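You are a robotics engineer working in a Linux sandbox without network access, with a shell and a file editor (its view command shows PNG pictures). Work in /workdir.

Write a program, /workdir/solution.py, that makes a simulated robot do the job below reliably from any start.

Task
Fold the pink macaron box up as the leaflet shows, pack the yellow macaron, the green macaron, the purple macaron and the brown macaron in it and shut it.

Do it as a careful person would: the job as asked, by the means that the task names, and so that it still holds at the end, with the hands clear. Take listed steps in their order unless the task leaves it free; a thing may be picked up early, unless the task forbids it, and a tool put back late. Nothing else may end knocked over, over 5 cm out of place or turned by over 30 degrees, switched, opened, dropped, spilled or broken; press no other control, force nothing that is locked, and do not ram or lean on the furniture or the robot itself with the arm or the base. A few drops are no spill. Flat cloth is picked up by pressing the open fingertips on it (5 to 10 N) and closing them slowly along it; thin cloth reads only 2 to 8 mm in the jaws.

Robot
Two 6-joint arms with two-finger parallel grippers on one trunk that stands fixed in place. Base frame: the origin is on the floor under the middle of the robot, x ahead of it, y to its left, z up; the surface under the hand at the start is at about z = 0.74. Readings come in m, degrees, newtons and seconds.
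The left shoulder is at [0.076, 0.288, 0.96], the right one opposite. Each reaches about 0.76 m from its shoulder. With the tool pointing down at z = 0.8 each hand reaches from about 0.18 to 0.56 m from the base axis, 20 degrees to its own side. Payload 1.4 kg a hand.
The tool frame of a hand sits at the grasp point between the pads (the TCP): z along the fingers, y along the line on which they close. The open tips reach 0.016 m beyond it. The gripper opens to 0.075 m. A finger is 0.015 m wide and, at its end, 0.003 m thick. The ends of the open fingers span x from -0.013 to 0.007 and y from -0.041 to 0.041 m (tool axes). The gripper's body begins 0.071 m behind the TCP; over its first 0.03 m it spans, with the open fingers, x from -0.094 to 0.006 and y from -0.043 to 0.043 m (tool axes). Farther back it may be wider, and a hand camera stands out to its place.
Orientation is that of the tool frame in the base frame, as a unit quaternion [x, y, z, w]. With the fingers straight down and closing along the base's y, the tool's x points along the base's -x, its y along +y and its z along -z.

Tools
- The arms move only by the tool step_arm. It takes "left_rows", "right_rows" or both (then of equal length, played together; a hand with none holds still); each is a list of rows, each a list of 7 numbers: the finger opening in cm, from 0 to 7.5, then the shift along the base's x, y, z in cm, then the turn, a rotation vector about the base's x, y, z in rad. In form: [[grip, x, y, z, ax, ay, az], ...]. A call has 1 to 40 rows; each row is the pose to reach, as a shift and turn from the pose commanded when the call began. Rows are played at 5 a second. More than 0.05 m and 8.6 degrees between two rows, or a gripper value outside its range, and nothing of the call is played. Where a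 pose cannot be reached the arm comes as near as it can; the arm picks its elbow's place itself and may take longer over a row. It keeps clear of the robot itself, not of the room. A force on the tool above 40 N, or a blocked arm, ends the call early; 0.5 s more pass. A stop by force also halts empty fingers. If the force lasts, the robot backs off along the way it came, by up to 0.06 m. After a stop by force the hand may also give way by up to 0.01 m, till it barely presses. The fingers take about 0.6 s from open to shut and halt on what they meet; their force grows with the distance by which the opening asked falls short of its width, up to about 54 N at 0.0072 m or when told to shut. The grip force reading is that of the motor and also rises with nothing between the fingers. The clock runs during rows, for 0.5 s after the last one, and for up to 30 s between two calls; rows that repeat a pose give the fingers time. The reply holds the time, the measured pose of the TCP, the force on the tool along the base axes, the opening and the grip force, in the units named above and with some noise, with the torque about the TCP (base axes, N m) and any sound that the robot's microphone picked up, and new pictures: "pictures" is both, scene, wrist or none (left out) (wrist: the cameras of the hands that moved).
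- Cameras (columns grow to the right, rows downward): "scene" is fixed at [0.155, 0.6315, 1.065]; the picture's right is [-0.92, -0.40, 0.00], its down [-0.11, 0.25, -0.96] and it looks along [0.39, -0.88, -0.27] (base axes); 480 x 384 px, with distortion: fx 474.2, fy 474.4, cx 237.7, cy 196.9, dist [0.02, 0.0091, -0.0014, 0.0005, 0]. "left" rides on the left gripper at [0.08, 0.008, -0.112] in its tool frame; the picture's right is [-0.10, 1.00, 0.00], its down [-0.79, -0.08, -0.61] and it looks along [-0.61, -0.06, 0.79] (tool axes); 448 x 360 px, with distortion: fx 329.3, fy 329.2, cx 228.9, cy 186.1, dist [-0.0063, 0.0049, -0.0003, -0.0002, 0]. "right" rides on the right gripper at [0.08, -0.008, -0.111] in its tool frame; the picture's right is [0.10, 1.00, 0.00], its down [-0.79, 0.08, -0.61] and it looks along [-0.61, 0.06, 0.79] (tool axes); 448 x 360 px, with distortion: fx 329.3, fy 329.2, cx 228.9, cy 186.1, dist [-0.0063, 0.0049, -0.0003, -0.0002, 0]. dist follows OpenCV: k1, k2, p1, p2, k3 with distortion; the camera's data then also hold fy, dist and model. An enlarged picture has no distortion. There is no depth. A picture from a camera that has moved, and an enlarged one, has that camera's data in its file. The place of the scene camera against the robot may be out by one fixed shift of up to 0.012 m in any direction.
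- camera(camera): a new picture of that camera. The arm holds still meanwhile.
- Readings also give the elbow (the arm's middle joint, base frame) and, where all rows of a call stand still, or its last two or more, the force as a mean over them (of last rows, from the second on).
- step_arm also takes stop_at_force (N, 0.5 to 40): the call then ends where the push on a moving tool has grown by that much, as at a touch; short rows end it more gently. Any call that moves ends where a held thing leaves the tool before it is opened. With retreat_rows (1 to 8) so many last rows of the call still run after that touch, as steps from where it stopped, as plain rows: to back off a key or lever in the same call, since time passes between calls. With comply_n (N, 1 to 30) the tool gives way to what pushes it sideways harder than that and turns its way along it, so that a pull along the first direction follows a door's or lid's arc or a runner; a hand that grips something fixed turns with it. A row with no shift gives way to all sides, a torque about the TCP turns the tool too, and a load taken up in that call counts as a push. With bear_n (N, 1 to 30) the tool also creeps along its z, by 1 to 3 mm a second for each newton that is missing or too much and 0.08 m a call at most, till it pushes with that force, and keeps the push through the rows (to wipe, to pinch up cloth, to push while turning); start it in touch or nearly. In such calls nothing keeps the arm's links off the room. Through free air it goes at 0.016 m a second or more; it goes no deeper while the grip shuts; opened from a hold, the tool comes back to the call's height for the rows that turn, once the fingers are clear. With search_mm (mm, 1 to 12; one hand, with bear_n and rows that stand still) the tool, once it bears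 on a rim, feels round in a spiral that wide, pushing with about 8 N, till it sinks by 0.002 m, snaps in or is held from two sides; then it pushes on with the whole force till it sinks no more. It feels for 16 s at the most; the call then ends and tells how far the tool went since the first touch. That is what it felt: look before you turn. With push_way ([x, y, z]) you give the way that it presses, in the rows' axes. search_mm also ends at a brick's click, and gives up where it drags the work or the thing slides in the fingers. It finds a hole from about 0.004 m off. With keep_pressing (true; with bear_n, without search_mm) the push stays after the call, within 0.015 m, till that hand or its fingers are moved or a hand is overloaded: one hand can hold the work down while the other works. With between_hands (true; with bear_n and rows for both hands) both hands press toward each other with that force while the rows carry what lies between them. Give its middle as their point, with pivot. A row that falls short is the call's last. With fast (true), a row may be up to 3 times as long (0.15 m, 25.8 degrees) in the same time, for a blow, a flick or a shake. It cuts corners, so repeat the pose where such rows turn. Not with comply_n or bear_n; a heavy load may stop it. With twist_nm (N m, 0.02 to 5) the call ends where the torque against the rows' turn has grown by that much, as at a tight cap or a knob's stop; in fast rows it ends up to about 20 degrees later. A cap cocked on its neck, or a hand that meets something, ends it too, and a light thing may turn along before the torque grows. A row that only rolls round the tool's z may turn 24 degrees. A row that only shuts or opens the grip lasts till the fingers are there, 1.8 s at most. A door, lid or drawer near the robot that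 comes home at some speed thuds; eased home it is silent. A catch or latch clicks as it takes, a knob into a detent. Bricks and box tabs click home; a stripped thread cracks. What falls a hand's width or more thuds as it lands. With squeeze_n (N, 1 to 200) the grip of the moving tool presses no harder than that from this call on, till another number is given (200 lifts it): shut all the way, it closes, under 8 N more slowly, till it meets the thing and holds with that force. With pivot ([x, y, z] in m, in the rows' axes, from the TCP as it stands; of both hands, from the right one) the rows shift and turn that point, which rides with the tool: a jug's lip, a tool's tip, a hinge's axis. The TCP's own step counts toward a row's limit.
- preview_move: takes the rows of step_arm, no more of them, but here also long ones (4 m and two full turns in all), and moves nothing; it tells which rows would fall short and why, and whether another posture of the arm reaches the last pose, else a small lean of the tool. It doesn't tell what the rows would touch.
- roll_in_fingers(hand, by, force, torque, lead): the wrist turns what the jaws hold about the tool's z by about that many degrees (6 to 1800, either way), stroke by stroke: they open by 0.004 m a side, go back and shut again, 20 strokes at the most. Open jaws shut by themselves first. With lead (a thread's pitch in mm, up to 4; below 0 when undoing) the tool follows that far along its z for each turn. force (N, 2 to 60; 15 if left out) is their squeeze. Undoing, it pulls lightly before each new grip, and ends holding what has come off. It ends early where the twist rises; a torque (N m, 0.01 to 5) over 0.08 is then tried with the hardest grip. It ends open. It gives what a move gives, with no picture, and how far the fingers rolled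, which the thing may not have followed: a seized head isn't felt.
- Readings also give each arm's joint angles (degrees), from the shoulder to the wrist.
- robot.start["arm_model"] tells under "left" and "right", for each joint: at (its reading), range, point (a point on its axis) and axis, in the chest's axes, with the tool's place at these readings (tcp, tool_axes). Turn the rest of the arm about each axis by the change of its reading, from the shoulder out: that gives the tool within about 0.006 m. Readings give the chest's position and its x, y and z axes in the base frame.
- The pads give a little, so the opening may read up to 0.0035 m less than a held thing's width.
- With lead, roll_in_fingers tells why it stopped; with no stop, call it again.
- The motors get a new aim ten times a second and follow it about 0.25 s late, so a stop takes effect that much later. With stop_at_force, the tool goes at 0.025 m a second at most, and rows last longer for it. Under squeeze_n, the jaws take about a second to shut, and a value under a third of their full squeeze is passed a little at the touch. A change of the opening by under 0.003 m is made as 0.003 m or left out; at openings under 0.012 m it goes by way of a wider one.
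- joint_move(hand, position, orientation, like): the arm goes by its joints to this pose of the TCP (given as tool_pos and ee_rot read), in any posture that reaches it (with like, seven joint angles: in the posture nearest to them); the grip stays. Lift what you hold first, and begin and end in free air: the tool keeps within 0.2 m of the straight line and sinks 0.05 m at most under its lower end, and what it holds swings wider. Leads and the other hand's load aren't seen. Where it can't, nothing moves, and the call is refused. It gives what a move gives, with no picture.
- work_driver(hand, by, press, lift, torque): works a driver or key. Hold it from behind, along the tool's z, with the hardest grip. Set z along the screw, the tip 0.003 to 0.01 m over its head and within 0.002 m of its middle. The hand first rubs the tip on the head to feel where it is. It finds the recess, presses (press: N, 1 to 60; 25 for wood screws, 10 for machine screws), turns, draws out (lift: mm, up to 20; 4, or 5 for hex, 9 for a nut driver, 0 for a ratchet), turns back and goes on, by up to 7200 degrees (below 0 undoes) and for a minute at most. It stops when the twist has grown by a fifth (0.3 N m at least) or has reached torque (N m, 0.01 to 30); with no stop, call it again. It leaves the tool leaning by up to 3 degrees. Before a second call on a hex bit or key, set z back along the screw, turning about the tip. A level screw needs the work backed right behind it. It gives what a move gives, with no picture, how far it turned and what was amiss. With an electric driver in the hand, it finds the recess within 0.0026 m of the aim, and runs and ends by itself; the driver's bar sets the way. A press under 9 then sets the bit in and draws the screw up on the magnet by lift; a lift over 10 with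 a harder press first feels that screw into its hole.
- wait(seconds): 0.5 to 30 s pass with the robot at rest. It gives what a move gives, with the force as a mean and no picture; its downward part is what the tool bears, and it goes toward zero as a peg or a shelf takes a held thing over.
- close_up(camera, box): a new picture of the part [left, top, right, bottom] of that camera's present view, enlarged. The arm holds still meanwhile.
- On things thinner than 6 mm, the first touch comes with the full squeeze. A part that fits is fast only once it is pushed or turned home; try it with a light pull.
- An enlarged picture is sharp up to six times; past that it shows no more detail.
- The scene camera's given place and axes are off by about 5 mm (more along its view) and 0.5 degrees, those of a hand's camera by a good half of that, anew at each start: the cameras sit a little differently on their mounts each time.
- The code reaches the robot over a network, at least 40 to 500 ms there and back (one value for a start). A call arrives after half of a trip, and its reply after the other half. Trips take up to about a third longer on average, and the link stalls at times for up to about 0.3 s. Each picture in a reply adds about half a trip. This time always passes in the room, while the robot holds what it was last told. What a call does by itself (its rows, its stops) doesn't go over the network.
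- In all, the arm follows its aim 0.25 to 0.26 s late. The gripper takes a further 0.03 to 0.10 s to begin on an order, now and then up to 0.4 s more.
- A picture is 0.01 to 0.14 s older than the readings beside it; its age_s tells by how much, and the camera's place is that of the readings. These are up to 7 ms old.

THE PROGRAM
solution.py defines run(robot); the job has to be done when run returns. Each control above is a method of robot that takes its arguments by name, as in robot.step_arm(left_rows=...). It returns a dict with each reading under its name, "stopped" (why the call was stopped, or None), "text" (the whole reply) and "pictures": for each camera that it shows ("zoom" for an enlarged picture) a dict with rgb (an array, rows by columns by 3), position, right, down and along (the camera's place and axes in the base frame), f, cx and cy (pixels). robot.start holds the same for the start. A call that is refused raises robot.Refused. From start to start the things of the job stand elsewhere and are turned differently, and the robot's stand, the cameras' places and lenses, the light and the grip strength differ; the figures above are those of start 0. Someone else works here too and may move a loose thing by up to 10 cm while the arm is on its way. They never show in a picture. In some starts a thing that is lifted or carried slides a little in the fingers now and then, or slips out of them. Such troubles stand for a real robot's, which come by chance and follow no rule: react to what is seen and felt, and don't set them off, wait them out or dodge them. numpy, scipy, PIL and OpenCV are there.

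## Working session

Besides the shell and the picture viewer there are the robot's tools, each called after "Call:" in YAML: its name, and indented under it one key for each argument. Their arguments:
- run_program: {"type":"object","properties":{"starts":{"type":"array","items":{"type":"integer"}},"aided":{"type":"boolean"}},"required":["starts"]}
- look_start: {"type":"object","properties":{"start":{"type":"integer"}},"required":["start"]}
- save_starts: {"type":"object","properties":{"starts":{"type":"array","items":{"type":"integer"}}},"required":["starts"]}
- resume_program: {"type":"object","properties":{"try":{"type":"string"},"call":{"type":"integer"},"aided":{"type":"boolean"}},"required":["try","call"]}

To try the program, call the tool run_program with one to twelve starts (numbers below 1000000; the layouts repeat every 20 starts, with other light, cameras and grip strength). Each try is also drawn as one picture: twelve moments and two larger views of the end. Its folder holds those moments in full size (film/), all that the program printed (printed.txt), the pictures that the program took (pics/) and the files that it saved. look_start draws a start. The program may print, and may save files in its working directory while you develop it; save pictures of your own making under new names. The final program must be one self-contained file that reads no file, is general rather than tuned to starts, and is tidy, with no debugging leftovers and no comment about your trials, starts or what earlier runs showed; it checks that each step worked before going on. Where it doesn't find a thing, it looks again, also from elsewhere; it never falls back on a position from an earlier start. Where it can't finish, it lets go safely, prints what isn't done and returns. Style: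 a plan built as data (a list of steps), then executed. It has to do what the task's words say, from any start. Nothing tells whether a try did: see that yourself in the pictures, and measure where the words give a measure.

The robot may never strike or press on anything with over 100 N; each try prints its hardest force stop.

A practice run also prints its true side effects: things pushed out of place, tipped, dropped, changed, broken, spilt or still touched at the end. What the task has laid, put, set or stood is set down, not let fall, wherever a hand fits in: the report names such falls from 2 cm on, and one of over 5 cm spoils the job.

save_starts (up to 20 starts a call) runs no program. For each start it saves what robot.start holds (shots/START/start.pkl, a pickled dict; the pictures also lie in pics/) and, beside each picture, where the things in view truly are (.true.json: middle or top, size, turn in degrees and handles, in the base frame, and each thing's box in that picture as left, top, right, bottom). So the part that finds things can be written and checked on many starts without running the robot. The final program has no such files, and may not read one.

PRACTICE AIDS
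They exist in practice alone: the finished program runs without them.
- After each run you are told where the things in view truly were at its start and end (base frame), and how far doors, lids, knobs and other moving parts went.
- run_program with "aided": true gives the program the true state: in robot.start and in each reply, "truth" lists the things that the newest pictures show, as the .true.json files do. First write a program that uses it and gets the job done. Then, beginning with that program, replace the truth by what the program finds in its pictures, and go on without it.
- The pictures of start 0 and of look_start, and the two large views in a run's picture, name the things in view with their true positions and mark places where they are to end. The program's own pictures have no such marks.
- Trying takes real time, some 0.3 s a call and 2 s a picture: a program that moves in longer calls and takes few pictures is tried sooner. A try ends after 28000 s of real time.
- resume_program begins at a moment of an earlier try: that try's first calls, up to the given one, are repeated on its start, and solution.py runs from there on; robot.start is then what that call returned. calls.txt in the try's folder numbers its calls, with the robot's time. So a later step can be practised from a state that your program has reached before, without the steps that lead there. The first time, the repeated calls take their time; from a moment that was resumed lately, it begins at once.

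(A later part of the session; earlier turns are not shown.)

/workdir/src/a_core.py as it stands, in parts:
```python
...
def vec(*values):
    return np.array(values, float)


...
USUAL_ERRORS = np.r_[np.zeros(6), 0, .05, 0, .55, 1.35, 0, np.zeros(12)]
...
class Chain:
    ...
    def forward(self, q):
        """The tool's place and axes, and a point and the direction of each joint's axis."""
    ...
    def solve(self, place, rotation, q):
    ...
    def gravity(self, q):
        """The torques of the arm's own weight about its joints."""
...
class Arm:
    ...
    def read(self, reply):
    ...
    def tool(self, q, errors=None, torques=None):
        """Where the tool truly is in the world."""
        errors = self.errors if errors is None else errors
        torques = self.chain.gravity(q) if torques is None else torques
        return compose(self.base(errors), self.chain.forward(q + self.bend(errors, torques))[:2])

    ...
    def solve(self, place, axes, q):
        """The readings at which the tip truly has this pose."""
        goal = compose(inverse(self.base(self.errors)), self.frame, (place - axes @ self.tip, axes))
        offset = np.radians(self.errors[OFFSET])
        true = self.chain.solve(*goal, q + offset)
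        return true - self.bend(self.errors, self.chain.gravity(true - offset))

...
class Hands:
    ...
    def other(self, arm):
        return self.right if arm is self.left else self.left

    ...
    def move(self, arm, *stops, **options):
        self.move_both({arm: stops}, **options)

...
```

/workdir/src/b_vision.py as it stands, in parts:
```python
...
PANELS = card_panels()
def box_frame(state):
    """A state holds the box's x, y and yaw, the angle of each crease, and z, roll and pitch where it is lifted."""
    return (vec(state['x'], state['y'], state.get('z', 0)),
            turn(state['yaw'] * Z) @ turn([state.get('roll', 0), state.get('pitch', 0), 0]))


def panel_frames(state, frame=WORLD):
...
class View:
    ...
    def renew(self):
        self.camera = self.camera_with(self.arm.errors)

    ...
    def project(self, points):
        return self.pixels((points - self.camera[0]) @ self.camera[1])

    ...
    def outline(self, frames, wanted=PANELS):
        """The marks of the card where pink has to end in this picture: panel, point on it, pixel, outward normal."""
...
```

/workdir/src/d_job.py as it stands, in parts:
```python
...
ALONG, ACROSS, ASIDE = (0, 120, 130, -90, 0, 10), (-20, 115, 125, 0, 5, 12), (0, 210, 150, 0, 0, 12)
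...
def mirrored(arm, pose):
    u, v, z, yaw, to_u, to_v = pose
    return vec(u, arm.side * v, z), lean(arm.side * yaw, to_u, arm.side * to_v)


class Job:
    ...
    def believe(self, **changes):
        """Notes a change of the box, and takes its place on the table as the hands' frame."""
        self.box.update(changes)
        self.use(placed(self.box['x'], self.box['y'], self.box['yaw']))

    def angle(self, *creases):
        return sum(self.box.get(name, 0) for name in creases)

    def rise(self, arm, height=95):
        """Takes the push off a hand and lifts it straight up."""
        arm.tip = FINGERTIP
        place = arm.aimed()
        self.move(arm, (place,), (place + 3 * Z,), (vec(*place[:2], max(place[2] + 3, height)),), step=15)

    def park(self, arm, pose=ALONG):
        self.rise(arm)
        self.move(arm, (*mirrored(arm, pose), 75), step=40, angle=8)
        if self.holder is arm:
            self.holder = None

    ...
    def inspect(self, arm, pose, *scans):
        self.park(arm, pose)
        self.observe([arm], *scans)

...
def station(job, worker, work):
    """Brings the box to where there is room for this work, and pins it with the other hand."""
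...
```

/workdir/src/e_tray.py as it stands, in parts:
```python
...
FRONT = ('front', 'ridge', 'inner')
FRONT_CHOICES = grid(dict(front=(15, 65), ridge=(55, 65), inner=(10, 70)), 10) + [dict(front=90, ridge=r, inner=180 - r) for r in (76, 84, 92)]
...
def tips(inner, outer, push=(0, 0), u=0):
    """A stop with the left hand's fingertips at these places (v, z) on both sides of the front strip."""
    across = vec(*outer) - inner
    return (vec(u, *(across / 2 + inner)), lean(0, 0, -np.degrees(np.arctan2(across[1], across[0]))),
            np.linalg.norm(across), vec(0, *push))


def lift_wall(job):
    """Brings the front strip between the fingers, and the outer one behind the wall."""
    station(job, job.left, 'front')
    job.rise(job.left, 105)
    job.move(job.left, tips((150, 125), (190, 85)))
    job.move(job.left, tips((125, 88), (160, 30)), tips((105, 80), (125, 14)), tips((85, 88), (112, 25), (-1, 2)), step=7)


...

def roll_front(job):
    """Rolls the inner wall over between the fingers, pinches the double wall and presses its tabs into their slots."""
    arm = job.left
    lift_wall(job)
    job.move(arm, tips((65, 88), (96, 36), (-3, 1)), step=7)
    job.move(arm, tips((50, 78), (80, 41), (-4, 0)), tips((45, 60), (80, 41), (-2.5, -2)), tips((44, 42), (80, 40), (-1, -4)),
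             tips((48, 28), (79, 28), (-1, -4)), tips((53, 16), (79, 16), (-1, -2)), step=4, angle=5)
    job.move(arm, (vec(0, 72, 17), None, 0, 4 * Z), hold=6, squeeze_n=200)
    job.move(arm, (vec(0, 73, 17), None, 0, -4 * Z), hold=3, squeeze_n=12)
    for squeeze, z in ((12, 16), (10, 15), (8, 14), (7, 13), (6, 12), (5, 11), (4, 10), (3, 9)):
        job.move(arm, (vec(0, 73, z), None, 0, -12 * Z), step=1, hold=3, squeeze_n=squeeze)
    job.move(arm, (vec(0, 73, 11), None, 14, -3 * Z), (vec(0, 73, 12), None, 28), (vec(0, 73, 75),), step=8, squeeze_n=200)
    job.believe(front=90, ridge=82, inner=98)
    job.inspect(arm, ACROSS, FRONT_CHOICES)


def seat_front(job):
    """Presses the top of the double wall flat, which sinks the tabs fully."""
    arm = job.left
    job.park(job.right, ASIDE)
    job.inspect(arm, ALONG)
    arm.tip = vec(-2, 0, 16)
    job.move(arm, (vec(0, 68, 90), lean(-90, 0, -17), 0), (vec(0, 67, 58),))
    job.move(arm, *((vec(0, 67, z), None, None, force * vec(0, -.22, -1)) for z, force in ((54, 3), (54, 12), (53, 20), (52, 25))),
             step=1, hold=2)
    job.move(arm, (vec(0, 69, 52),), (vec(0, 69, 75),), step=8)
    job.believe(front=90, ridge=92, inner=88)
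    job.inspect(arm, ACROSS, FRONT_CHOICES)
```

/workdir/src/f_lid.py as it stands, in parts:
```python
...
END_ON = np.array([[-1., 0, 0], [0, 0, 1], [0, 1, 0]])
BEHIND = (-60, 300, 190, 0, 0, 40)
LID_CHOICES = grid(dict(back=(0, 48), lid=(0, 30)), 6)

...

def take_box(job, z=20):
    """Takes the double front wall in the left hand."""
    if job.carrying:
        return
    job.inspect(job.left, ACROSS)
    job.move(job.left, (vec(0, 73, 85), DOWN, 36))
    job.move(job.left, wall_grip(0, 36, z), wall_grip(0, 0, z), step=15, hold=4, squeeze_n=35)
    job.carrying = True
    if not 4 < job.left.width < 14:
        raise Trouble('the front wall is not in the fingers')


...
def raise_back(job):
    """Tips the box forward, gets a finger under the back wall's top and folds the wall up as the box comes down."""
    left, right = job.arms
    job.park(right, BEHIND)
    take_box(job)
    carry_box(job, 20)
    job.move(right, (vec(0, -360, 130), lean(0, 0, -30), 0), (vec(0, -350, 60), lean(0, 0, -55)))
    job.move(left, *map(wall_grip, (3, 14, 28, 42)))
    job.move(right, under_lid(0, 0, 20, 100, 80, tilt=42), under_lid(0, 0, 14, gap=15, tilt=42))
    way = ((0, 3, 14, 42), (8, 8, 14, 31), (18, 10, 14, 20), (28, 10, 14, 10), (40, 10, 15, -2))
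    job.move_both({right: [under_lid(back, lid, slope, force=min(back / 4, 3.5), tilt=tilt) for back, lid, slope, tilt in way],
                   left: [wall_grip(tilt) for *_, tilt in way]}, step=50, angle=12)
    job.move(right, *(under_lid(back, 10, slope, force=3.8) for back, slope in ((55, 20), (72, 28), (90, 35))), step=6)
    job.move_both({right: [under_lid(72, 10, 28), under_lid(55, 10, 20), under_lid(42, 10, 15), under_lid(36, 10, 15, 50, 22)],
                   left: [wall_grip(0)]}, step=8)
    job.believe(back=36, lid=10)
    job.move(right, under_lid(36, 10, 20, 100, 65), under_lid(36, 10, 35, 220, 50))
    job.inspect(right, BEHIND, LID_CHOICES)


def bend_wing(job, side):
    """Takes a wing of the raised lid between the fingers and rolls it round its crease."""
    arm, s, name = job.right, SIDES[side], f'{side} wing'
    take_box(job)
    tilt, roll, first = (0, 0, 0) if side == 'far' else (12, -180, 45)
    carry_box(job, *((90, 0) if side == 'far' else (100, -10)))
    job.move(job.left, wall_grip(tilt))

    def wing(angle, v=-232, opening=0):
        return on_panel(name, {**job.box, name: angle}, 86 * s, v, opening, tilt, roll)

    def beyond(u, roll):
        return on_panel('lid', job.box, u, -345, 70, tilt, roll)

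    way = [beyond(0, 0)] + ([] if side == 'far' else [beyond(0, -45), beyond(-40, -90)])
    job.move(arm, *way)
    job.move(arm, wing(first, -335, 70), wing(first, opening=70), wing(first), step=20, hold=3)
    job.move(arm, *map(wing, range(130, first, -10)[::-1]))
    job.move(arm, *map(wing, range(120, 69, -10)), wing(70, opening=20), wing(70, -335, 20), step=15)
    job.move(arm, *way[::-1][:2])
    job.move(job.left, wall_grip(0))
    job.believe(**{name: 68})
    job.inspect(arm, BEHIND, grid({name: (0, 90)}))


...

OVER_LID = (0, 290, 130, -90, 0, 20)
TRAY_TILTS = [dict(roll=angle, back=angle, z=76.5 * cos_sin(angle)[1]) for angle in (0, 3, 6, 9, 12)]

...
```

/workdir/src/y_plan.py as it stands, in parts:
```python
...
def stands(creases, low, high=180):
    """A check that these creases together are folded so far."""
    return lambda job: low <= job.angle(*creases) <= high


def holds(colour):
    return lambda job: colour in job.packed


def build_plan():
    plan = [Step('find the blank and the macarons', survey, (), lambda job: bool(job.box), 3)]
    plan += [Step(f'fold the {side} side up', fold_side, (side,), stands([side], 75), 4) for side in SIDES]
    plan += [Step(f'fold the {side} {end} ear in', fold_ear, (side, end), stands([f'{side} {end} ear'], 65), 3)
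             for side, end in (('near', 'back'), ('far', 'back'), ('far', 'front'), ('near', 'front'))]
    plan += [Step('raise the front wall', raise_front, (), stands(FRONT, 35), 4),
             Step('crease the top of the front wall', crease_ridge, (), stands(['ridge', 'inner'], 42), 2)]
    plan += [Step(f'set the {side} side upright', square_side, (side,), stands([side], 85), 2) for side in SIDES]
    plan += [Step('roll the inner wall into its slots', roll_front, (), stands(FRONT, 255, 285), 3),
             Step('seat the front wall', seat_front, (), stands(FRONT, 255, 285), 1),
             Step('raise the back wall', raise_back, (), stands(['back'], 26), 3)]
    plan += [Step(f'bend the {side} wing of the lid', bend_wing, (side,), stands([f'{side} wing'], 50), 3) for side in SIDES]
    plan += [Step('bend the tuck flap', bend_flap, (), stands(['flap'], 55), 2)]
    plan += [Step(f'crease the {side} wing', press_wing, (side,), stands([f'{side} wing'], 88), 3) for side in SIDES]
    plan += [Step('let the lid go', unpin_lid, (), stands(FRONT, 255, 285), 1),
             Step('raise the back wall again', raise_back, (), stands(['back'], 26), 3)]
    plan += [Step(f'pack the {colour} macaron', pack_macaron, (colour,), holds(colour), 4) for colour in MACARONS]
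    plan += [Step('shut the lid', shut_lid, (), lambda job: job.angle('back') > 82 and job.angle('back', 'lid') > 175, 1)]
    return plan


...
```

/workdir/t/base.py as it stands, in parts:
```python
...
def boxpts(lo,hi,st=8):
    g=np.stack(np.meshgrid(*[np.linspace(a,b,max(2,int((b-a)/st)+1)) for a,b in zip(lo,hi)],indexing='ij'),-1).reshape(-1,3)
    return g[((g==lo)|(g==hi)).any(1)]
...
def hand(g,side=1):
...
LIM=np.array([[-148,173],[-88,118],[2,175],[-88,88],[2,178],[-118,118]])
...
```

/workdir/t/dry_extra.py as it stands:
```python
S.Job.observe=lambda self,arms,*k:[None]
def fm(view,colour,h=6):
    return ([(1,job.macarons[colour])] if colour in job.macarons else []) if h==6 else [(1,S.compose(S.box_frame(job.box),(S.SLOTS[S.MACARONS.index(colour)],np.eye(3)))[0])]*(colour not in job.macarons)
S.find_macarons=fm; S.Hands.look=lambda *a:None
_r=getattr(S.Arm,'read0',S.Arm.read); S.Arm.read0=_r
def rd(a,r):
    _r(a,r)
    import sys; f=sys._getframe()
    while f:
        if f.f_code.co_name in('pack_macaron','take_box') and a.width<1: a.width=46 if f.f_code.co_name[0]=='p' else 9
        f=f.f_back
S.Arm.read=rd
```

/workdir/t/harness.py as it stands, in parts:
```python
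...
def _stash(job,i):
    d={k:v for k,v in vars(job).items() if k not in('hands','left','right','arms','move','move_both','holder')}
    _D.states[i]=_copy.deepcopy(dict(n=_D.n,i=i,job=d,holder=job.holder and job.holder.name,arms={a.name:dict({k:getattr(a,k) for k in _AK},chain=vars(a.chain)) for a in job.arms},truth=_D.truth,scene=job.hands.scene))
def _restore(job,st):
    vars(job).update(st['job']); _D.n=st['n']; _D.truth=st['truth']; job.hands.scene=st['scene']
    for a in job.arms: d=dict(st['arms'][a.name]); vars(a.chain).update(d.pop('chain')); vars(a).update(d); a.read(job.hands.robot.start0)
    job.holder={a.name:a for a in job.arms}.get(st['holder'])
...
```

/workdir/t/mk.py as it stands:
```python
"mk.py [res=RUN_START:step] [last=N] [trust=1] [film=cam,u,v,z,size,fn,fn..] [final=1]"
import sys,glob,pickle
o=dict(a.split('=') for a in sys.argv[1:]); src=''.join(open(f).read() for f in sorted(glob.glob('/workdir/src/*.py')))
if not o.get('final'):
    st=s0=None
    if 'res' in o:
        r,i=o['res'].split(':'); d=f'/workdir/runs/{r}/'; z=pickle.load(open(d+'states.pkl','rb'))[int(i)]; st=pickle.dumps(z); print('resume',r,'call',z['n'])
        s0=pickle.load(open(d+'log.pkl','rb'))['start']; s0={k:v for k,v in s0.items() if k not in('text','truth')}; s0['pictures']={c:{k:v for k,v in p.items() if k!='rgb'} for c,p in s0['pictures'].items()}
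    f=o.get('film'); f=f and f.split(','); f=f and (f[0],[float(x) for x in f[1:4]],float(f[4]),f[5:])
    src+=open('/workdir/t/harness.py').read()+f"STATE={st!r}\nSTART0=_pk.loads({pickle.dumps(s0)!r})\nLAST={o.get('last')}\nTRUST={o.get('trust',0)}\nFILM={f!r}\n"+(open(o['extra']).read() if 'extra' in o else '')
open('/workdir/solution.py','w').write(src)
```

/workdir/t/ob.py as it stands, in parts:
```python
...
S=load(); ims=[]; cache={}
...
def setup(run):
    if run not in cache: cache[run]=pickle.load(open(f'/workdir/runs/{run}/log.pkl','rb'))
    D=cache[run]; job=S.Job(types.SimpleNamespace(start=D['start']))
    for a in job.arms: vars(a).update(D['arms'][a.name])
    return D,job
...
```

```bash
cd /workdir/src; python3 - <<'E'
s=open('e_tray.py').read()
a=s.index("def roll_front"); b=s.index("def seat_front")
s=s[:a]+'''def roll_front(job):
    """Rolls the inner wall over between the fingers, pinches the double wall and presses its tabs into their slots."""
    arm = job.left
    if job.angle(*FRONT) < 240:
        job.hands.heard = ''
        lift_wall(job)
        job.move(arm, tips((65, 88), (96, 36), (-3, 1)), step=7)
        job.move(arm, tips((50, 78), (80, 41), (-4, 0)), tips((45, 60), (80, 41), (-2.5, -2)), tips((44, 42), (80, 40), (-1, -4)),
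                 tips((48, 28), (79, 28), (-1, -4)), tips((53, 16), (79, 16), (-1, -2)), step=4, angle=5)
    else:
        station(job, arm, 'front')
        job.rise(arm)
        job.move(arm, tips((50, 85), (90, 85)), tips((50, 18), (90, 18)), step=15)
    job.move(arm, (vec(0, 72, 17), None, 0, 4 * Z), hold=6, squeeze_n=200)
    job.move(arm, (vec(0, 73, 17), None, 0, -4 * Z), hold=3, squeeze_n=12)
    for squeeze, z in ((12, 16), (11, 15), (9, 14), (8, 13), (7, 12), (6, 10)):
        job.move(arm, (vec(0, 73, z), None, 0, -12 * Z), step=1, hold=3, squeeze_n=squeeze)
        if 'click' in job.hands.heard:
            break
    job.move(arm, (vec(0, 73, z), None, 14, -3 * Z), (vec(0, 73, 17), None, 28), (vec(0, 73, 75),), step=8, squeeze_n=200)
    job.believe(front=90, ridge=82, inner=98)
    job.inspect(arm, ACROSS, FRONT_CHOICES)


'''+s[b:]
open('e_tray.py','w').write(s)
s=open('y_plan.py').read()
s=s.replace("roll_front, (), stands(FRONT, 255, 285), 3)","roll_front, (), latched, 4)").replace("def holds(","""def latched(job):
    return 'click' in job.hands.heard and 255 < job.angle(*FRONT) < 285


def holds(""")
open('y_plan.py','w').write(s)
s=open('../t/harness.py').read()
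s=s.replace("scene=job.hands.scene))","scene=job.hands.scene,heard=job.hands.heard))").replace("job.hands.scene=st['scene']","job.hands.scene=st['scene']; job.hands.heard=st.get('heard','click')")
open('../t/harness.py','w').write(s)
E
cd ../t; python3 mk.py trust=1 res=070_start25:13 film=scene,0,-60,60,480,raise_back,bend_wing,bend_flap,press_wing,shut_lid
```

```text
resume 070_start25 call 305
```

Call:
resume_program:
  try: "070_start25"
  call: 305
  aided: true

```text
start 25: the program ran to its end; ended at 770 s after 123 calls; force stops 0; side effects: mac box front is still touched; mac box inner is still touched; picture: runs/071_start25/film.png
truly, at the start (base frame, m): pink macaron box middle [0.318, 0.009, 0.741], turned -174.0 degrees; macaron middle [0.544, 0.131, 0.757], turned 87.0 degrees; pink macaron box inside top [0.318, 0.007, 0.743], turned -174.0 degrees; macaron middle [0.539, 0.052, 0.757], turned 127.0 degrees; macaron middle [0.535, -0.028, 0.757], turned 167.0 degrees; macaron middle [0.53, -0.108, 0.757], turned -153.0 degrees; pink macaron box back wall middle [0.327, -0.092, 0.741], turned to -0.0 degrees (shut 90.0, open 0.0); pink macaron box right back ear middle [0.232, -0.1, 0.741], turned to 0.0 degrees (shut 90.0, open 0.0); pink macaron box lid middle [0.336, -0.187, 0.741], turned to 0.0 degrees (shut 90.0, open 0.0); pink macaron box wall top middle [0.305, 0.136, 0.741], turned to -0.0 degrees (shut 90.0, open 0.0); pink macaron box inner wall middle [0.303, 0.163, 0.741], turned to 0.0 degrees (shut 90.0, open 0.0); pink macaron box left back ear middle [0.422, -0.082, 0.741], turned to 0.0 degrees (shut 90.0, open 0.0); pink macaron box front wall middle [0.308, 0.109, 0.741], turned to -0.0 degrees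 (shut 90.0, open 0.0); pink macaron box right lid wing middle [0.252, -0.198, 0.741], turned to 0.0 degrees (shut 90.0, open 0.0); pink macaron box right side middle [0.222, -0.001, 0.741], turned to -0.0 degrees (shut 90.0, open 0.0); pink macaron box right front ear middle [0.213, 0.101, 0.741], turned to -0.0 degrees (shut 90.0, open 0.0)
truly, at the end (base frame, m): pink macaron box middle [0.336, 0.099, 0.743], turned 170.0 degrees; macaron middle [0.544, 0.131, 0.757], turned 87.0 degrees; pink macaron box inside top [0.336, 0.098, 0.744], turned 170.0 degrees; macaron middle [0.539, 0.052, 0.757], turned 127.0 degrees; macaron middle [0.535, -0.028, 0.757], turned 167.0 degrees; macaron middle [0.53, -0.108, 0.757], turned -153.0 degrees; pink macaron box front wall middle [0.35, 0.175, 0.767], turned to 89.5 degrees (shut 90.0, open 0.0); pink macaron box inner wall middle [0.348, 0.169, 0.767], turned to 87.2 degrees (shut 90.0, open 0.0); pink macaron box wall top middle [0.348, 0.172, 0.791], turned to 93.3 degrees (shut 90.0, open 0.0); pink macaron box left front ear middle [0.391, 0.164, 0.768], turned to 89.6 degrees (shut 90.0, open 0.0); pink macaron box right side middle [0.266, 0.112, 0.766], turned to 90.8 degrees (shut 90.0, open 0.0); pink macaron box left side middle [0.407, 0.087, 0.769], turned to 89.6 degrees (shut 90.0, open 0.0); pink macaron box lid flap middle [0.292, -0.137, 0.875], turned to -1.3 degrees (shut 90.0, open 0.0); pink macaron box right back ear middle [0.28, 0.036, 0.766], turned to 90.7 degrees (shut 90.0, open 0.0); pink macaron box left back ear middle [0.367, 0.019, 0.768], turned to 88.4 degrees (shut 90.0, open 0.0); pink macaron box back wall middle [0.319, 0.006, 0.758], turned to 38.9 degrees (shut 90.0, open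 0.0)
truly, parts that move: pink macaron box back wall turns from 90 (shut) to 0 (open) degrees: -0 at the start, -1.3 to 90.6 on the way, 38.9 at the end; pink macaron box right back ear turns from 90 (shut) to 0 (open) degrees: 0 at the start, 0 to 91 on the way, 90.7 at the end; pink macaron box lid turns from 90 (shut) to 0 (open) degrees: 0 at the start, -0.9 to 9.4 on the way, 0.4 at the end; pink macaron box wall top turns from 90 (shut) to 0 (open) degrees: -0 at the start, -0 to 98.4 on the way, 93.3 at the end; pink macaron box inner wall turns from 90 (shut) to 0 (open) degrees: 0 at the start, 0 to 109.2 on the way, 87.2 at the end; pink macaron box left back ear turns from 90 (shut) to 0 (open) degrees: 0 at the start, 0 to 90.1 on the way, 88.4 at the end; pink macaron box front wall turns from 90 (shut) to 0 (open) degrees: -0 at the start, -0 to 90.5 on the way, 89.5 at the end; pink macaron box right lid wing turns from 90 (shut) to 0 (open) degrees: 0 at the start, 0 to 130.9 on the way, 129.6 at the end
FAILED 15 bend the near wing of the lid
13x2 15x3 | x=336 y=99 yaw=-10 til~1 bac~39 nbe=91 rid=93 inn=87 fbe=88 fro=90 nw~130 nea=91 nfe=90 fla=-1 ffe=90 fw~64 far=90
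```

```bash
cd /workdir/t; ./lg 071 | head -120
```

```text
305 == 13 raise the back wall t=0
310 OBS 0 162 0.85 x=356(349) y=16(19) yaw=4(3) nea=86(91) nbe=96(91) 0s
311 take_box l aim [-0 73 85] off [-1.5 1.5 -0.5] felt [3 -3 -1] w36.4 g0 T-0.5
312 take_box l aim [-0 73 20] off [-0.5 0.2 -0.4] felt [4 -2 -0] w8.8 g35 T0.0
313 carry_box l aim [-0 74.1 23.2] off [-0.5 1.8 -0.1] felt [-4 3 3] w8.8 g36 T0.0
314 carry_box l aim [-0 73 20] off [-0.4 0.4 -0.3] felt [5 -2 -2] w8.8 g35 T-0.5
315 raise_back r aim [0 -350 60] off [0.5 -2.8 -0.3] felt [2 -2 -3] w0.0 g44 T-0.1
316 film 0 x=336 y=23 yaw=-1 nbe=91 rid=94 inn=87 fbe=83 fro=90 nea=91 nfe=90 ffe=90 far=90
317 raise_back l aim [-0 87.7 21.2] off [-0.8 3.9 -2.5] felt [3 0 -2] w8.8 g36 T-0.2
318 film 1 x=335 y=46 til~41 bac=-1
319 raise_back r aim [-0 -95.5 135.7] off [-3.8 -0.6 -0.7] felt [-1 -2 -2] w0.0 g44 T0.6
320 film 2 yaw=-1
321 raise_back r aim [0 -127.4 32.3] off [1.8 -0.3 -0.9] felt [-1 3 -1] ff [0 2.6 2.3] w0.0 g44 T0.3
321 raise_back l aim [-0 72.3 17.8] off [0.2 -3.5 1.6] felt [2 -3 -7] w8.8 g36 T1.4
322 film 3 x=336 y=17 til~1 bac=32 lid=6 rid=95 inn=86 fbe=84 fro=90
323 raise_back r aim [-0 -77.8 65.2] off [-0.4 0.3 0.3] felt [1 1 3] ff [0 3.7 -0.7] w0.0 g44 T-0.7
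324 film 4 y=21 bac=91 lid=9 rid=94 inn=86 fbe=90
325 raise_back r aim [0 -168.9 47.7] off [2.3 -0.2 0.3] felt [1 0 3] w0.0 g45 T-0.9
325 raise_back l aim [-0 73 20] off [-0.7 1.8 0.6] felt [-2 1 4] w8.8 g36 T-0.8
326 film 5 x=334 y=25 bac=36 fro=90
327 raise_back r aim [0 -307.2 150.6] off [1.5 -1.4 0.1] felt [1 2 1] w0.0 g44 T-0.6
328 film 6 y=24 fbe=88
331 OBS 1 219 0.62 x=340(334) y=27(24) yaw=-0(-1) fbe=84(88) rid=90(94) inn=84(87) bac=23 lid=28 1s
331 -- try 2
334 carry_box l aim [-0 74.1 23.2] off [-1.5 2.6 -0.2] felt [-4 2 4] w8.8 g36 T-0.1
335 carry_box l aim [-0 73 20] off [0.2 0 0.2] felt [2 -2 -2] w8.8 g36 T0.0
336 raise_back r aim [0 -350 60] off [0.4 -1.6 -1.1] felt [2 -1 -4] w0.0 g44 T0.1
337 film 7 x=336 y=22
338 raise_back l aim [-0 87.7 21.2] off [-0.5 3.6 -1.5] felt [-0 -0 -3] w8.8 g35 T0.6
339 film 8 y=46 til~41 bac=35
340 raise_back r aim [-0 -95.5 135.7] off [-2.4 1.4 -2.9] felt [1 -1 -3] w0.0 g45 T0.6
341 film 9 
342 raise_back r aim [0 -127.4 32.3] off [-1 1.9 1.3] felt [-2 1 -2] ff [0 2.6 2.3] w0.0 g45 T0.6
342 raise_back l aim [-0 72.3 17.8] off [0.7 -4.2 1.7] felt [3 -2 -7] w8.8 g35 T1.3
343 film 10 y=16 yaw=-1 bac=42 fro=90
344 raise_back r aim [-0 -77.8 65.2] off [0.7 -0.8 -1.6] felt [-0 3 4] ff [0 3.7 -0.7] w0.0 g45 T-1.0
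345 film 11 y=21 bac=91 lid=9 rid=94 inn=87 fbe=90
346 raise_back r aim [0 -168.9 47.7] off [2.5 -0.1 -1.1] felt [1 -0 4] w0.0 g45 T-1.2
346 raise_back l aim [-0 73 20] off [-0.3 1.9 0.5] felt [-2 3 2] w8.8 g35 T0.2
347 film 12 x=334 y=24 bac=39 fro=90
348 raise_back r aim [0 -307.2 150.6] off [0.3 0.7 -0.8] felt [0 3 2] w0.0 g45 T-0.7
349 film 13 fbe=88
352 OBS 2 255 0.69 x=340(334) y=23(24) yaw=-0(-1) rid=89(93) lid=6 1s
352 == 14 bend the far wing of the lid t=641
353 carry_box l aim [-0 74.1 23.2] off [-0.7 2.6 0 ] felt [-4 3 3] w8.8 g35 T0.1
354 carry_box l aim [0 73 20] off [-0.4 0.7 0.9] felt [5 -2 -3] w8.8 g35 T-0.5
355 bend_wing l aim [0 73 20] off [-0.2 0.7 0.8] felt [4 -3 -2] w8.8 g35 T-0.6
356 film 14 x=337 y=93 bac=39
357 bend_wing r aim [0 -281.7 174.4] off [-1.6 -0.1 -1.5] felt [3 -3 0] w72.0 g0 T-0.1
358 film 15 
359 bend_wing r aim [86 -196.6 100 ] off [-1.3 1.3 -0 ] felt [6 -2 0] w2.2 g58 T-0.1
360 film 16 lid=4 fw=-1
361 bend_wing r aim [55.1 -187.1 110.8] off [0.4 -5.1 -2.3] felt [-3 3 -2] w2.5 g58 T-0.1
362 film 17 x=333 yaw=-1 til~2 lid=-1 fro=90 fla=-9 fw=121
363 bend_wing r aim [73.6 -262.5 181.1] off [0.9 -1.5 -0.2] felt [-0 0 1] w20.2 g0 T-0.9
364 film 18 x=334 y=94 fla=-1 fw=64
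365 bend_wing r aim [0 -281.7 174.4] off [-0.6 -0.5 0.5] felt [-5 1 -0] w70.0 g0 T0.2
366 film 19 
367 bend_wing l aim [0 73 20] off [-4.1 1.3 1.7] felt [2 -1 -3] w8.8 g36 T0.2
368 film 20 
371 OBS 3 290 0.76 x=339(334) y=94(94) yaw=1(0) nfe=84(90) rid=89(93) bac=39 lid=-1 0s
371 == 15 bend the near wing of the lid t=672
372 carry_box l aim [0 74.1 23.2] off [-0.5 3 0.3] felt [-3 0 3] w8.8 g35 T0.2
373 carry_box l aim [0 73 20] off [-1.7 -2.4 2.2] felt [3 -1 -5] w8.8 g36 T0.5
374 bend_wing l aim [-0 77.3 23.6] off [-1.8 3.1 -0.4] felt [-5 0 4] w8.8 g35 T-0.2
375 film 21 x=337 y=107 yaw=-10 til~11 fro=90
376 bend_wing r aim [-40 -243.2 244.1] off [-1.4 0.6 0.1] felt [-4 -2 0] w70.0 g0 T0.5
377 film 22 y=106
378 bend_wing r aim [-80.5 -161 165.4] off [0.2 -1.1 -1.7] felt [-1 -0 2] w2.2 g58 T0.0
379 film 23 x=339 y=107 lid=1 nw=47
380 bend_wing r aim [-55.1 -160.2 166.1] off [5.1 -0.3 -1.3] felt [2 3 -2] w2.0 g58 T0.1
381 film 24 y=108 yaw=-9 til~10 lid=2 nw=131 fla=-10
382 bend_wing r aim [-73.6 -223.2 247.6] off [2.9 0.1 1.9] felt [2 1 -1] w20.0 g0 T-0.4
383 film 25 x=338 y=107 yaw=-10 til~11 fla=-1
384 bend_wing r aim [0 -243.2 244.1] off [1.6 -0.1 -2.1] felt [4 1 -0] w70.0 g0 T-0.5
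385 film 26 y=106
386 bend_wing l aim [-0 73 20] off [-0.6 -2.1 2 ] felt [4 -1 -5] w8.8 g35 T0.5
387 film 27 x=337 y=99 til~2
390 OBS 4 297 0.78 x=343(337) y=100(100) yaw=-9(-10) far=87(90) nfe=84(90) rid=89(93) nw=10 0s
390 -- try 2
391 carry_box l aim [-0 74.1 23.2] off [-2.9 2.2 -0.1] felt [-4 1 3] w8.8 g36 T0.0
392 carry_box l aim [0 73 20] off [-2.3 -0.1 1.2] felt [3 0 -5] w8.8 g35 T0.4
393 bend_wing l aim [-0 77.3 23.6] off [-1.2 3.3 -0.2] felt [-4 0 4] w8.8 g36 T-0.1
394 film 28 y=107 til~11
395 bend_wing r aim [-40 -239.3 247.2] off [-0.4 0.5 -0.4] felt [-3 -2 1] w70.0 g0 T0.2
396 film 29 x=338
397 bend_wing r aim [-80.5 -158.5 167.1] off [0.5 -1.3 -1.8] felt [-1 -0 2] w2.0 g58 T0.1
398 film 30 x=340 y=106 yaw=-9 nw=49
399 bend_wing r aim [-55.1 -157.7 167.8] off [4.6 0.9 -0.1] felt [1 2 -3] w2.0 g58 T0.5
400 film 31 x=337 y=107 yaw=-11 lid=1 nw=130
401 bend_wing r aim [-73.6 -219.2 250.4] off [0.2 -0.1 1.3] felt [1 0 1] w20.0 g0 T-0.6
402 film 32 y=106 yaw=-10
403 bend_wing r aim [0 -239.3 247.2] off [0.6 -0.4 -1.3] felt [5 2 -1] w69.8 g0 T-0.3
404 film 33 
405 bend_wing l aim [-0 73 20] off [-1.6 -1.3 1.6] felt [2 -1 -5] w8.8 g35 T0.7
406 film 34 x=335 y=100 til~2
409 OBS 5 291 0.79 x=342(335) y=100(100) yaw=-9(-10) far=87(90) nfe=85(90) rid=87(93) nw=10 0s
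409 -- try 3
410 carry_box l aim [0 74.1 23.2] off [-1.1 2.1 -0.2] felt [-3 1 4] w8.8 g35 T-0.5
411 carry_box l aim [0 73 20] off [-2.1 -0.1 1.4] felt [4 -1 -6] w8.8 g35 T0.5
412 bend_wing l aim [-0 77.3 23.6] off [-0.3 3.6 -0.2] felt [-5 -0 4] w8.8 g35 T0.0
413 film 35 x=337 y=107 til~11
414 bend_wing r aim [-40 -237.7 248.5] off [-1.6 0.5 1.1] felt [-4 -2 1] w69.8 g0 T0.2
415 film 36 x=338 y=106
416 bend_wing r aim [-80.5 -157.6 167.6] off [1.7 -0.4 -1.3] felt [-3 -2 0] w2.0 g58 T0.7
417 film 37 x=342 yaw=-9 nw=48
418 bend_wing r aim [-55.1 -156.8 168.3] off [4.3 2 0.9] felt [1 1 -3] w2.0 g58 T0.2
419 film 38 x=338 y=107 yaw=-11 nw=130
420 bend_wing r aim [-73.6 -217.6 251.5] off [0.9 0.1 -0.9] felt [2 1 0] w20.0 g0 T-0.5
421 film 39 y=106 yaw=-10
422 bend_wing r aim [0 -237.7 248.5] off [1.5 -0.8 -1.9] felt [4 2 -0] w69.8 g0 T-0.4
423 film 40 
424 bend_wing l aim [-0 73 20] off [-0.4 -1.5 1.2] felt [1 0 -6] w8.8 g35 T1.0
425 film 41 x=337 y=99 til~1
428 OBS 6 288 0.79 x=343(336) y=99(99) yaw=-9(-10) nfe=85(90) rid=87(93) nw=15 0s
428 END x=336 y=99 yaw=-10 til~1 bac~39 nbe=91 rid=93 inn=87 fbe=88 fro=90 nw~130 nea=91 nfe=90 fla=-1 ffe=90 fw~64 far=90
```

```bash
cd /workdir/t; python3 ob.py 071_start25:1 071_start25:3 071_start25:4
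```

```text
071_start25:1 219.0 0.62 x=340(334) y=27(24) yaw=-0(-1) far=89(90) far front ear=89(90) far back ear=84(88) near=91(91) near front ear=88(90) near back ear=91(91) front=90(90) ridge=90(94) inner=84(87) back=23(36) lid=28(0) z=0(0) roll=-0(0) pitch=0(0) 0.7s
071_start25:3 290.0 0.76 x=339(334) y=94(94) yaw=1(0) far=87(90) far front ear=89(90) far back ear=89(88) near=89(91) near front ear=84(90) near back ear=91(91) front=90(90) ridge=89(93) inner=86(88) back=39(39) lid=-1(-1) far wing=67(64) z=1(0) roll=0(0) pitch=0(0) 0.4s
071_start25:4 297.0 0.78 x=343(337) y=100(100) yaw=-9(-10) far=87(90) far front ear=89(90) far back ear=88(88) near=88(91) near front ear=84(90) near back ear=91(91) front=89(90) ridge=89(93) inner=87(88) back=41(39) lid=-1(2) far wing=65(64) near wing=10(131) z=0(0) roll=0(0) pitch=0(0) 0.4s
```

View /tmp/g.png

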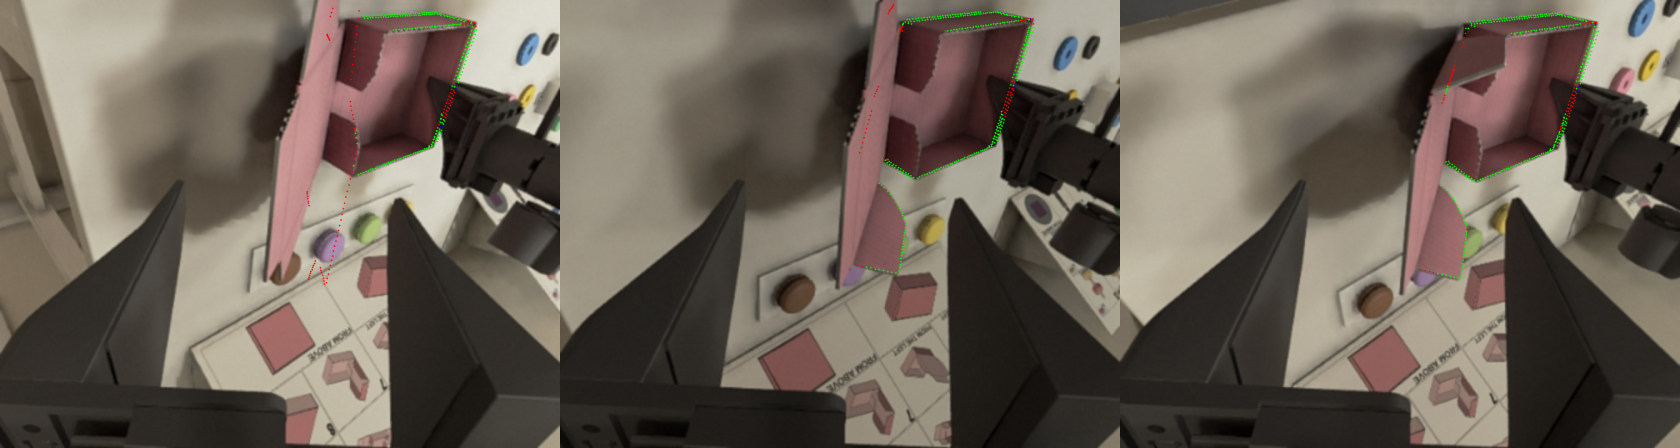

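```bash
cd /workdir/t; cat > lookdesign.py <<'E'
from ob import *
from scipy.spatial import cKDTree
D,job=setup('071_start25'); P0={p['arm']:p for p in D['pics']}
for a in job.arms: a.errors=S.USUAL_ERRORS.copy(); a.tip=S.FINGERTIP
TRAY=dict(far=90,near=90,front=90,ridge=90,inner=90,**{f'{s} {e} ear':90 for s in('far','near') for e in('front','back')})
def cloud(st):
    fr=S.panel_frames(st,S.box_frame(dict(st,x=0,y=0,yaw=0))); return np.vstack([boxpts(p.corners.min(0)-[0,0,1.5],p.corners.max(0)+[0,0,1.5],10)@fr[n][1].T+fr[n][0] for n,p in S.PANELS.items()])
def links(a,q):
    t,R,P,A=a.chain.forward(q); l=[P[2],P[3],t+R@[-42.5,0,-167],t+R@[-42.5,0,-131]]; return np.vstack([x+(y-x)*np.linspace(0,1,12)[:,None] for x,y in zip(l,l[1:])])
def mkview(a,q):
    v=object.__new__(S.View); v.arm=a; v.picture=P0[a.name]; v.q=q; v.torques=a.chain.gravity(q); v.renew(); v.light=np.zeros((360,448)); return v
def blocked(a,q,g,v):
    X,_=hand(g,a.side); X=X[X[:,0]<8]; t,R=a.tool(q); W=X@R.T+t; W=W[(W-v.camera[0])@v.camera[1][:,2]>20]; m=np.zeros((360,448),'u1')
    for p in v.project(W): cv2.circle(m,(int(p[0]),int(p[1])),10,1,-1)
    return m
def design(arm,other,boxes,states,keys,G,top=5):
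    a=getattr(job,arm); b=job.hands.other(a); tree=cKDTree(np.vstack([cloud(dict(TRAY,**s)) for s in states])); X,nf=hand(75,a.side); res=[]; own=None
    for pose in G:
        spot,axes=S.mirrored(a,pose); W=(X-S.FINGERTIP)@axes.T+spot; clear=tree.query(W)[0].min()
        if clear<22: continue
        worst=0; cnt=999
        for bx in boxes:
            job.box={}; job.believe(x=bx[0],y=bx[1],yaw=bx[2])
            q=a.solve(spot,axes,a.chain.rest); qb=b.solve(*other[:2],b.chain.rest); t,R=a.chain.forward(q)[:2]; V=X@R.T+t
            m=np.minimum(np.degrees(q)-LIM[:,0],LIM[:,1]-np.degrees(q)).min()
            if np.linalg.norm(a.pose(q)[0]-spot)>1 or m<9 or np.degrees(q[2])>155 or np.hypot(np.maximum(V[:,0]-146,0),np.maximum(V[:,2]-844,0)).min()<35 or cKDTree(links(b,qb)).query(links(a,q))[0].min()<155 or cKDTree((hand(other[2],b.side)[0]-S.FINGERTIP)@other[1].T+other[0]).query(W)[0].min()<25: worst=1e9; break
            if bx is not boxes[0]: continue
            v=mkview(a,q); own=blocked(a,q,75,v) if own is None else own; mask=own|blocked(b,qb,other[2],v)
            for s in states:
                st=dict(TRAY,**s,**job.box); fr=S.panel_frames(st,S.box_frame(st)); names,local,px,nm=v.outline(fr); k=mask[px[:,1].astype(int),px[:,0].astype(int)]==0; names,local,px,nm=names[k],local[k],px[k],nm[k]
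                ks=['x','y','yaw']+keys; Jc=[]
                for key in ks:
                    s2=dict(st); s2[key]=s2.get(key,0)+.5; f2=S.panel_frames(s2,S.box_frame(s2)); Jc.append(((v.project(np.array([f2[n][1]@l+f2[n][0] for n,l in zip(names,local)]).reshape(-1,3))-px)*nm).sum(1)*2)
                Jc=np.array(Jc); worst=max(worst,np.sqrt(np.diag(np.linalg.inv(Jc@Jc.T/10+np.eye(len(ks))/400)))[3:].max()); cnt=min(cnt,len(px))
        if worst<1e9: res.append((round(worst,2),cnt,round(clear),pose))
    for r in sorted(res)[:top]: print(r)
    return res
if __name__=='__main__':
    W=lambda a,b:{'far wing':a,'near wing':b}; grip=(S.vec(0,73,20),S.DOWN,9)
    G=list(S.product((-80,-40,0),(60,110,160),(150,190,230),(0,-30,-60,30),(-15,0,15),(-15,0,15)))
    design('right',grip,[(335,20,0),(335,100,-10),(300,20,0)],[dict(back=38,lid=8),dict(back=38,lid=2,**W(65,67))],['back','lid','far wing','near wing'],G,8)
E
time python3 lookdesign.py
```

```text
(np.float64(2.06), 170, 24, (0, 160, 150, -60, 15, 0))
(np.float64(2.1), 203, 30, (0, 160, 150, -60, 0, 0))
(np.float64(2.12), 239, 31, (0, 160, 150, -60, -15, 15))
(np.float64(2.13), 203, 26, (0, 160, 150, -60, 0, 15))
(np.float64(2.43), 280, 39, (-40, 160, 190, 0, 15, 15))
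(np.float64(2.63), 202, 57, (0, 160, 190, -60, 0, 0))
(np.float64(2.67), 243, 63, (0, 160, 190, -60, -15, 0))
(np.float64(2.73), 227, 30, (-80, 160, 150, -60, -15, 15))
real	0m25.786s
user	0m25.617s
sys	0m0.066s
```

```bash
cd /workdir/t; cat > ld2.py <<'E'
from lookdesign import *
W=lambda a,b:{'far wing':a,'near wing':b}; grip=(S.vec(0,73,20),S.DOWN,9)
G=list(S.product((-60,-30,0),(140,170,200),(210,),(0,-30,-60),(0,15,25),(0,15)))
print('raised'); design('right',grip,[(335,20,0),(335,100,-10),(300,20,0)],[dict(back=38,lid=8),dict(back=38,lid=2,**W(65,67)),dict(back=38,lid=9,flap=67,**W(97,97))],['back','lid','far wing','near wing'],G,5)
print('flap'); design('right',grip,[(320,60,0),(300,60,0)],[dict(back=16,lid=4,flap=67,**W(65,67)),dict(back=16,lid=4,flap=10,**W(65,67))],['back','flap'],G,5)
print('pinned'); hold=(*S.mirrored(job.left,(-12,-163,3,0,-12,28)),0)
G=list(S.product((-40,0,40),(230,270,310),(90,130,170),(0,-45,-90),(-15,0,15),(-10,10,30)))
design('right',hold,[(320,60,0),(300,60,0)],[dict(back=6,roll=6,z=8,flap=67,**W(65,67)),dict(back=6,roll=6,z=8,flap=67,**W(97,97))],['far wing','near wing'],G+[S.OVER_LID],5)
design('right',hold,[(320,60,0),(300,60,0)],[dict(back=6,roll=6,z=8,flap=67,**W(65,67)),dict(back=6,roll=6,z=8,flap=67,**W(97,97))],['far wing','near wing'],[S.OVER_LID],5)
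E
time python3 ld2.py
```

```text
raised
(np.float64(2.03), 199, 37, (0, 200, 210, -60, 0, 15))
(np.float64(2.62), 205, 39, (0, 200, 210, -60, 0, 0))
(np.float64(2.63), 273, 26, (-60, 170, 210, 0, 15, 15))
(np.float64(2.7), 203, 37, (0, 170, 210, -60, 0, 0))
(np.float64(2.74), 204, 37, (-60, 170, 210, -60, 0, 0))
flap
(np.float64(2.32), 268, 95, (-30, 200, 210, 0, 15, 15))
(np.float64(2.45), 261, 108, (-60, 200, 210, -30, 0, 0))
(np.float64(2.45), 340, 98, (-60, 200, 210, 0, 0, 15))
(np.float64(2.47), 154, 98, (-30, 200, 210, 0, 0, 15))
(np.float64(2.5), 382, 108, (-60, 170, 210, 0, 0, 15))
pinned
(np.float64(1.55), 167, 80, (-40, 270, 130, -90, 15, 10))
(np.float64(1.55), 204, 84, (-40, 310, 130, -90, 15, 30))
(np.float64(1.56), 78, 78, (0, 270, 130, -90, -15, 30))
(np.float64(1.56), 193, 48, (0, 270, 90, -90, 0, 30))
(np.float64(1.57), 195, 49, (-40, 310, 90, -90, 15, 30))
(np.float64(1.75), 201, 90, (0, 290, 130, -90, 0, 20))
real	0m28.297s
user	0m27.663s
sys	0m0.112s
```

```bash
cd /workdir/src; python3 - <<'E'
s=open('f_lid.py').read()
s=s.replace("BEHIND = (-60, 300, 190, 0, 0, 40)\n","BEHIND, OVER_RAISED, OVER_FLAT = (-50, 330, 200, 0, 0, 35), (-50, 185, 215, -35, 5, 8), (-30, 290, 130, -90, 10, 20)\n")
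s=s.replace("OVER_LID = (0, 290, 130, -90, 0, 20)\n","").replace("OVER_LID","OVER_FLAT")
s=s.replace("def take_box(",'''def inspect_lid(job, *scans):
    job.park(job.right, BEHIND)
    job.inspect(job.right, OVER_RAISED, *scans)
    job.park(job.right, BEHIND)


def take_box(''')
s=s.replace("job.inspect(right, BEHIND, ","inspect_lid(job, ").replace("job.inspect(arm, BEHIND, ","inspect_lid(job, ")
open('f_lid.py','w').write(s)
E
cd ../t; python3 dry.py 5 15 13-26;  python3 mk.py trust=1 res=070_start25:13 film=scene,0,-60,60,480,bend_flap,press_wing,shut_lid,inspect_lid
```

```text
LAYOUT 5 (318, 9, 6, 537) calls 227 | 13 raise_back lowr=-1@raise_back:10 | 18 press_wing elbowr=3@press_wing:7 | 20 raise_back lowr=-1@raise_back:10
LAYOUT 15 (303, 136, 5, 481) calls 227 | 13 raise_back lowr=-1@raise_back:10 | 18 press_wing elbowr=3@press_wing:7 | 20 raise_back lowr=-1@raise_back:10 | 21 pack_macaron leafl=3@steer:2 | 24 pack_macaron leafr=2@steer:2
resume 070_start25 call 305
```

Call:
resume_program:
  try: "070_start25"
  call: 305
  aided: true

```text
start 25: the program ran to its end; ended at 574 s after 2 calls; force stops 0; side effects: none; picture: runs/072_start25/film.png
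truly, at the start (base frame, m): pink macaron box middle [0.318, 0.009, 0.741], turned -174.0 degrees; macaron middle [0.544, 0.131, 0.757], turned 87.0 degrees; pink macaron box inside top [0.318, 0.007, 0.743], turned -174.0 degrees; macaron middle [0.539, 0.052, 0.757], turned 127.0 degrees; macaron middle [0.535, -0.028, 0.757], turned 167.0 degrees; macaron middle [0.53, -0.108, 0.757], turned -153.0 degrees; pink macaron box back wall middle [0.327, -0.092, 0.741], turned to -0.0 degrees (shut 90.0, open 0.0); pink macaron box right back ear middle [0.232, -0.1, 0.741], turned to 0.0 degrees (shut 90.0, open 0.0); pink macaron box lid middle [0.336, -0.187, 0.741], turned to 0.0 degrees (shut 90.0, open 0.0); pink macaron box wall top middle [0.305, 0.136, 0.741], turned to -0.0 degrees (shut 90.0, open 0.0); pink macaron box inner wall middle [0.303, 0.163, 0.741], turned to 0.0 degrees (shut 90.0, open 0.0); pink macaron box left back ear middle [0.422, -0.082, 0.741], turned to 0.0 degrees (shut 90.0, open 0.0); pink macaron box front wall middle [0.308, 0.109, 0.741], turned to -0.0 degrees (shut 90.0, open 0.0); pink macaron box right lid wing middle [0.252, -0.198, 0.741], turned to 0.0 degrees (shut 90.0, open 0.0); pink macaron box right side middle [0.222, -0.001, 0.741], turned to -0.0 degrees (shut 90.0, open 0.0); pink macaron box right front ear middle [0.213, 0.101, 0.741], turned to -0.0 degrees (shut 90.0, open 0.0)
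truly, at the end (base frame, m): pink macaron box middle [0.349, 0.019, 0.742], turned -177.0 degrees; macaron middle [0.544, 0.131, 0.757], turned 87.0 degrees; pink macaron box inside top [0.349, 0.017, 0.743], turned -177.0 degrees; macaron middle [0.539, 0.052, 0.757], turned 127.0 degrees; macaron middle [0.535, -0.028, 0.757], turned 167.0 degrees; macaron middle [0.53, -0.108, 0.757], turned -153.0 degrees; pink macaron box wall top middle [0.346, 0.093, 0.789], turned to 94.2 degrees (shut 90.0, open 0.0); pink macaron box front wall middle [0.346, 0.096, 0.766], turned to 89.4 degrees (shut 90.0, open 0.0); pink macaron box inner wall middle [0.346, 0.089, 0.765], turned to 84.9 degrees (shut 90.0, open 0.0); pink macaron box left front ear middle [0.388, 0.095, 0.766], turned to 89.6 degrees (shut 90.0, open 0.0); pink macaron box right side middle [0.278, 0.016, 0.766], turned to 90.9 degrees (shut 90.0, open 0.0); pink macaron box left side middle [0.421, 0.023, 0.766], turned to 89.8 degrees (shut 90.0, open 0.0); pink macaron box lid flap middle [0.363, -0.268, 0.742], turned to 0.0 degrees (shut 90.0, open 0.0); pink macaron box right back ear middle [0.309, -0.056, 0.765], turned to 90.9 degrees (shut 90.0, open 0.0); pink macaron box left back ear middle [0.398, -0.055, 0.766], turned to 82.6 degrees (shut 90.0, open 0.0); pink macaron box right lid wing middle [0.274, -0.184, 0.742], turned to 0.1 degrees (shut 90.0, open 0.0)
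truly, parts that move: pink macaron box back wall turns from 90 (shut) to 0 (open) degrees: -0 at the start, -0 to -0 on the way, -0 at the end; pink macaron box right back ear turns from 90 (shut) to 0 (open) degrees: 0 at the start, 0 to 90.9 on the way, 90.9 at the end; pink macaron box lid turns from 90 (shut) to 0 (open) degrees: 0 at the start, 0 to 0 on the way, 0 at the end; pink macaron box wall top turns from 90 (shut) to 0 (open) degrees: -0 at the start, -0 to 94.2 on the way, 94.2 at the end; pink macaron box inner wall turns from 90 (shut) to 0 (open) degrees: 0 at the start, 0 to 84.9 on the way, 84.9 at the end; pink macaron box left back ear turns from 90 (shut) to 0 (open) degrees: 0 at the start, 0 to 82.6 on the way, 82.6 at the end; pink macaron box front wall turns from 90 (shut) to 0 (open) degrees: -0 at the start, -0 to 89.4 on the way, 89.4 at the end; pink macaron box right lid wing turns from 90 (shut) to 0 (open) degrees: 0 at the start, 0 to 0.1 on the way, 0.1 at the end
raise the back wall: a pose was out of reach
FAILED 13 raise the back wall
 | x=349 y=19 yaw=3 nbe~91 rid=94 inn=85 fbe~83 fro=89 nea=91 nfe~90 ffe=90 far=90
```

```bash
cd /workdir/t; ./lg 072 "carry_box\|raise_back\|bend_wing\|take_box" | head -150
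```

```text
305 == 13 raise the back wall t=0
307 ! right hand out of reach, approached as far as the arm can: row 4 (row 4: joint 4 at its end (1 is at the shoulder); short by 0.008 m and 1.0 degrees)
307 END x=349 y=19 yaw=3 nbe~91 rid=94 inn=85 fbe~83 fro=89 nea=91 nfe~90 ffe=90 far=90
```

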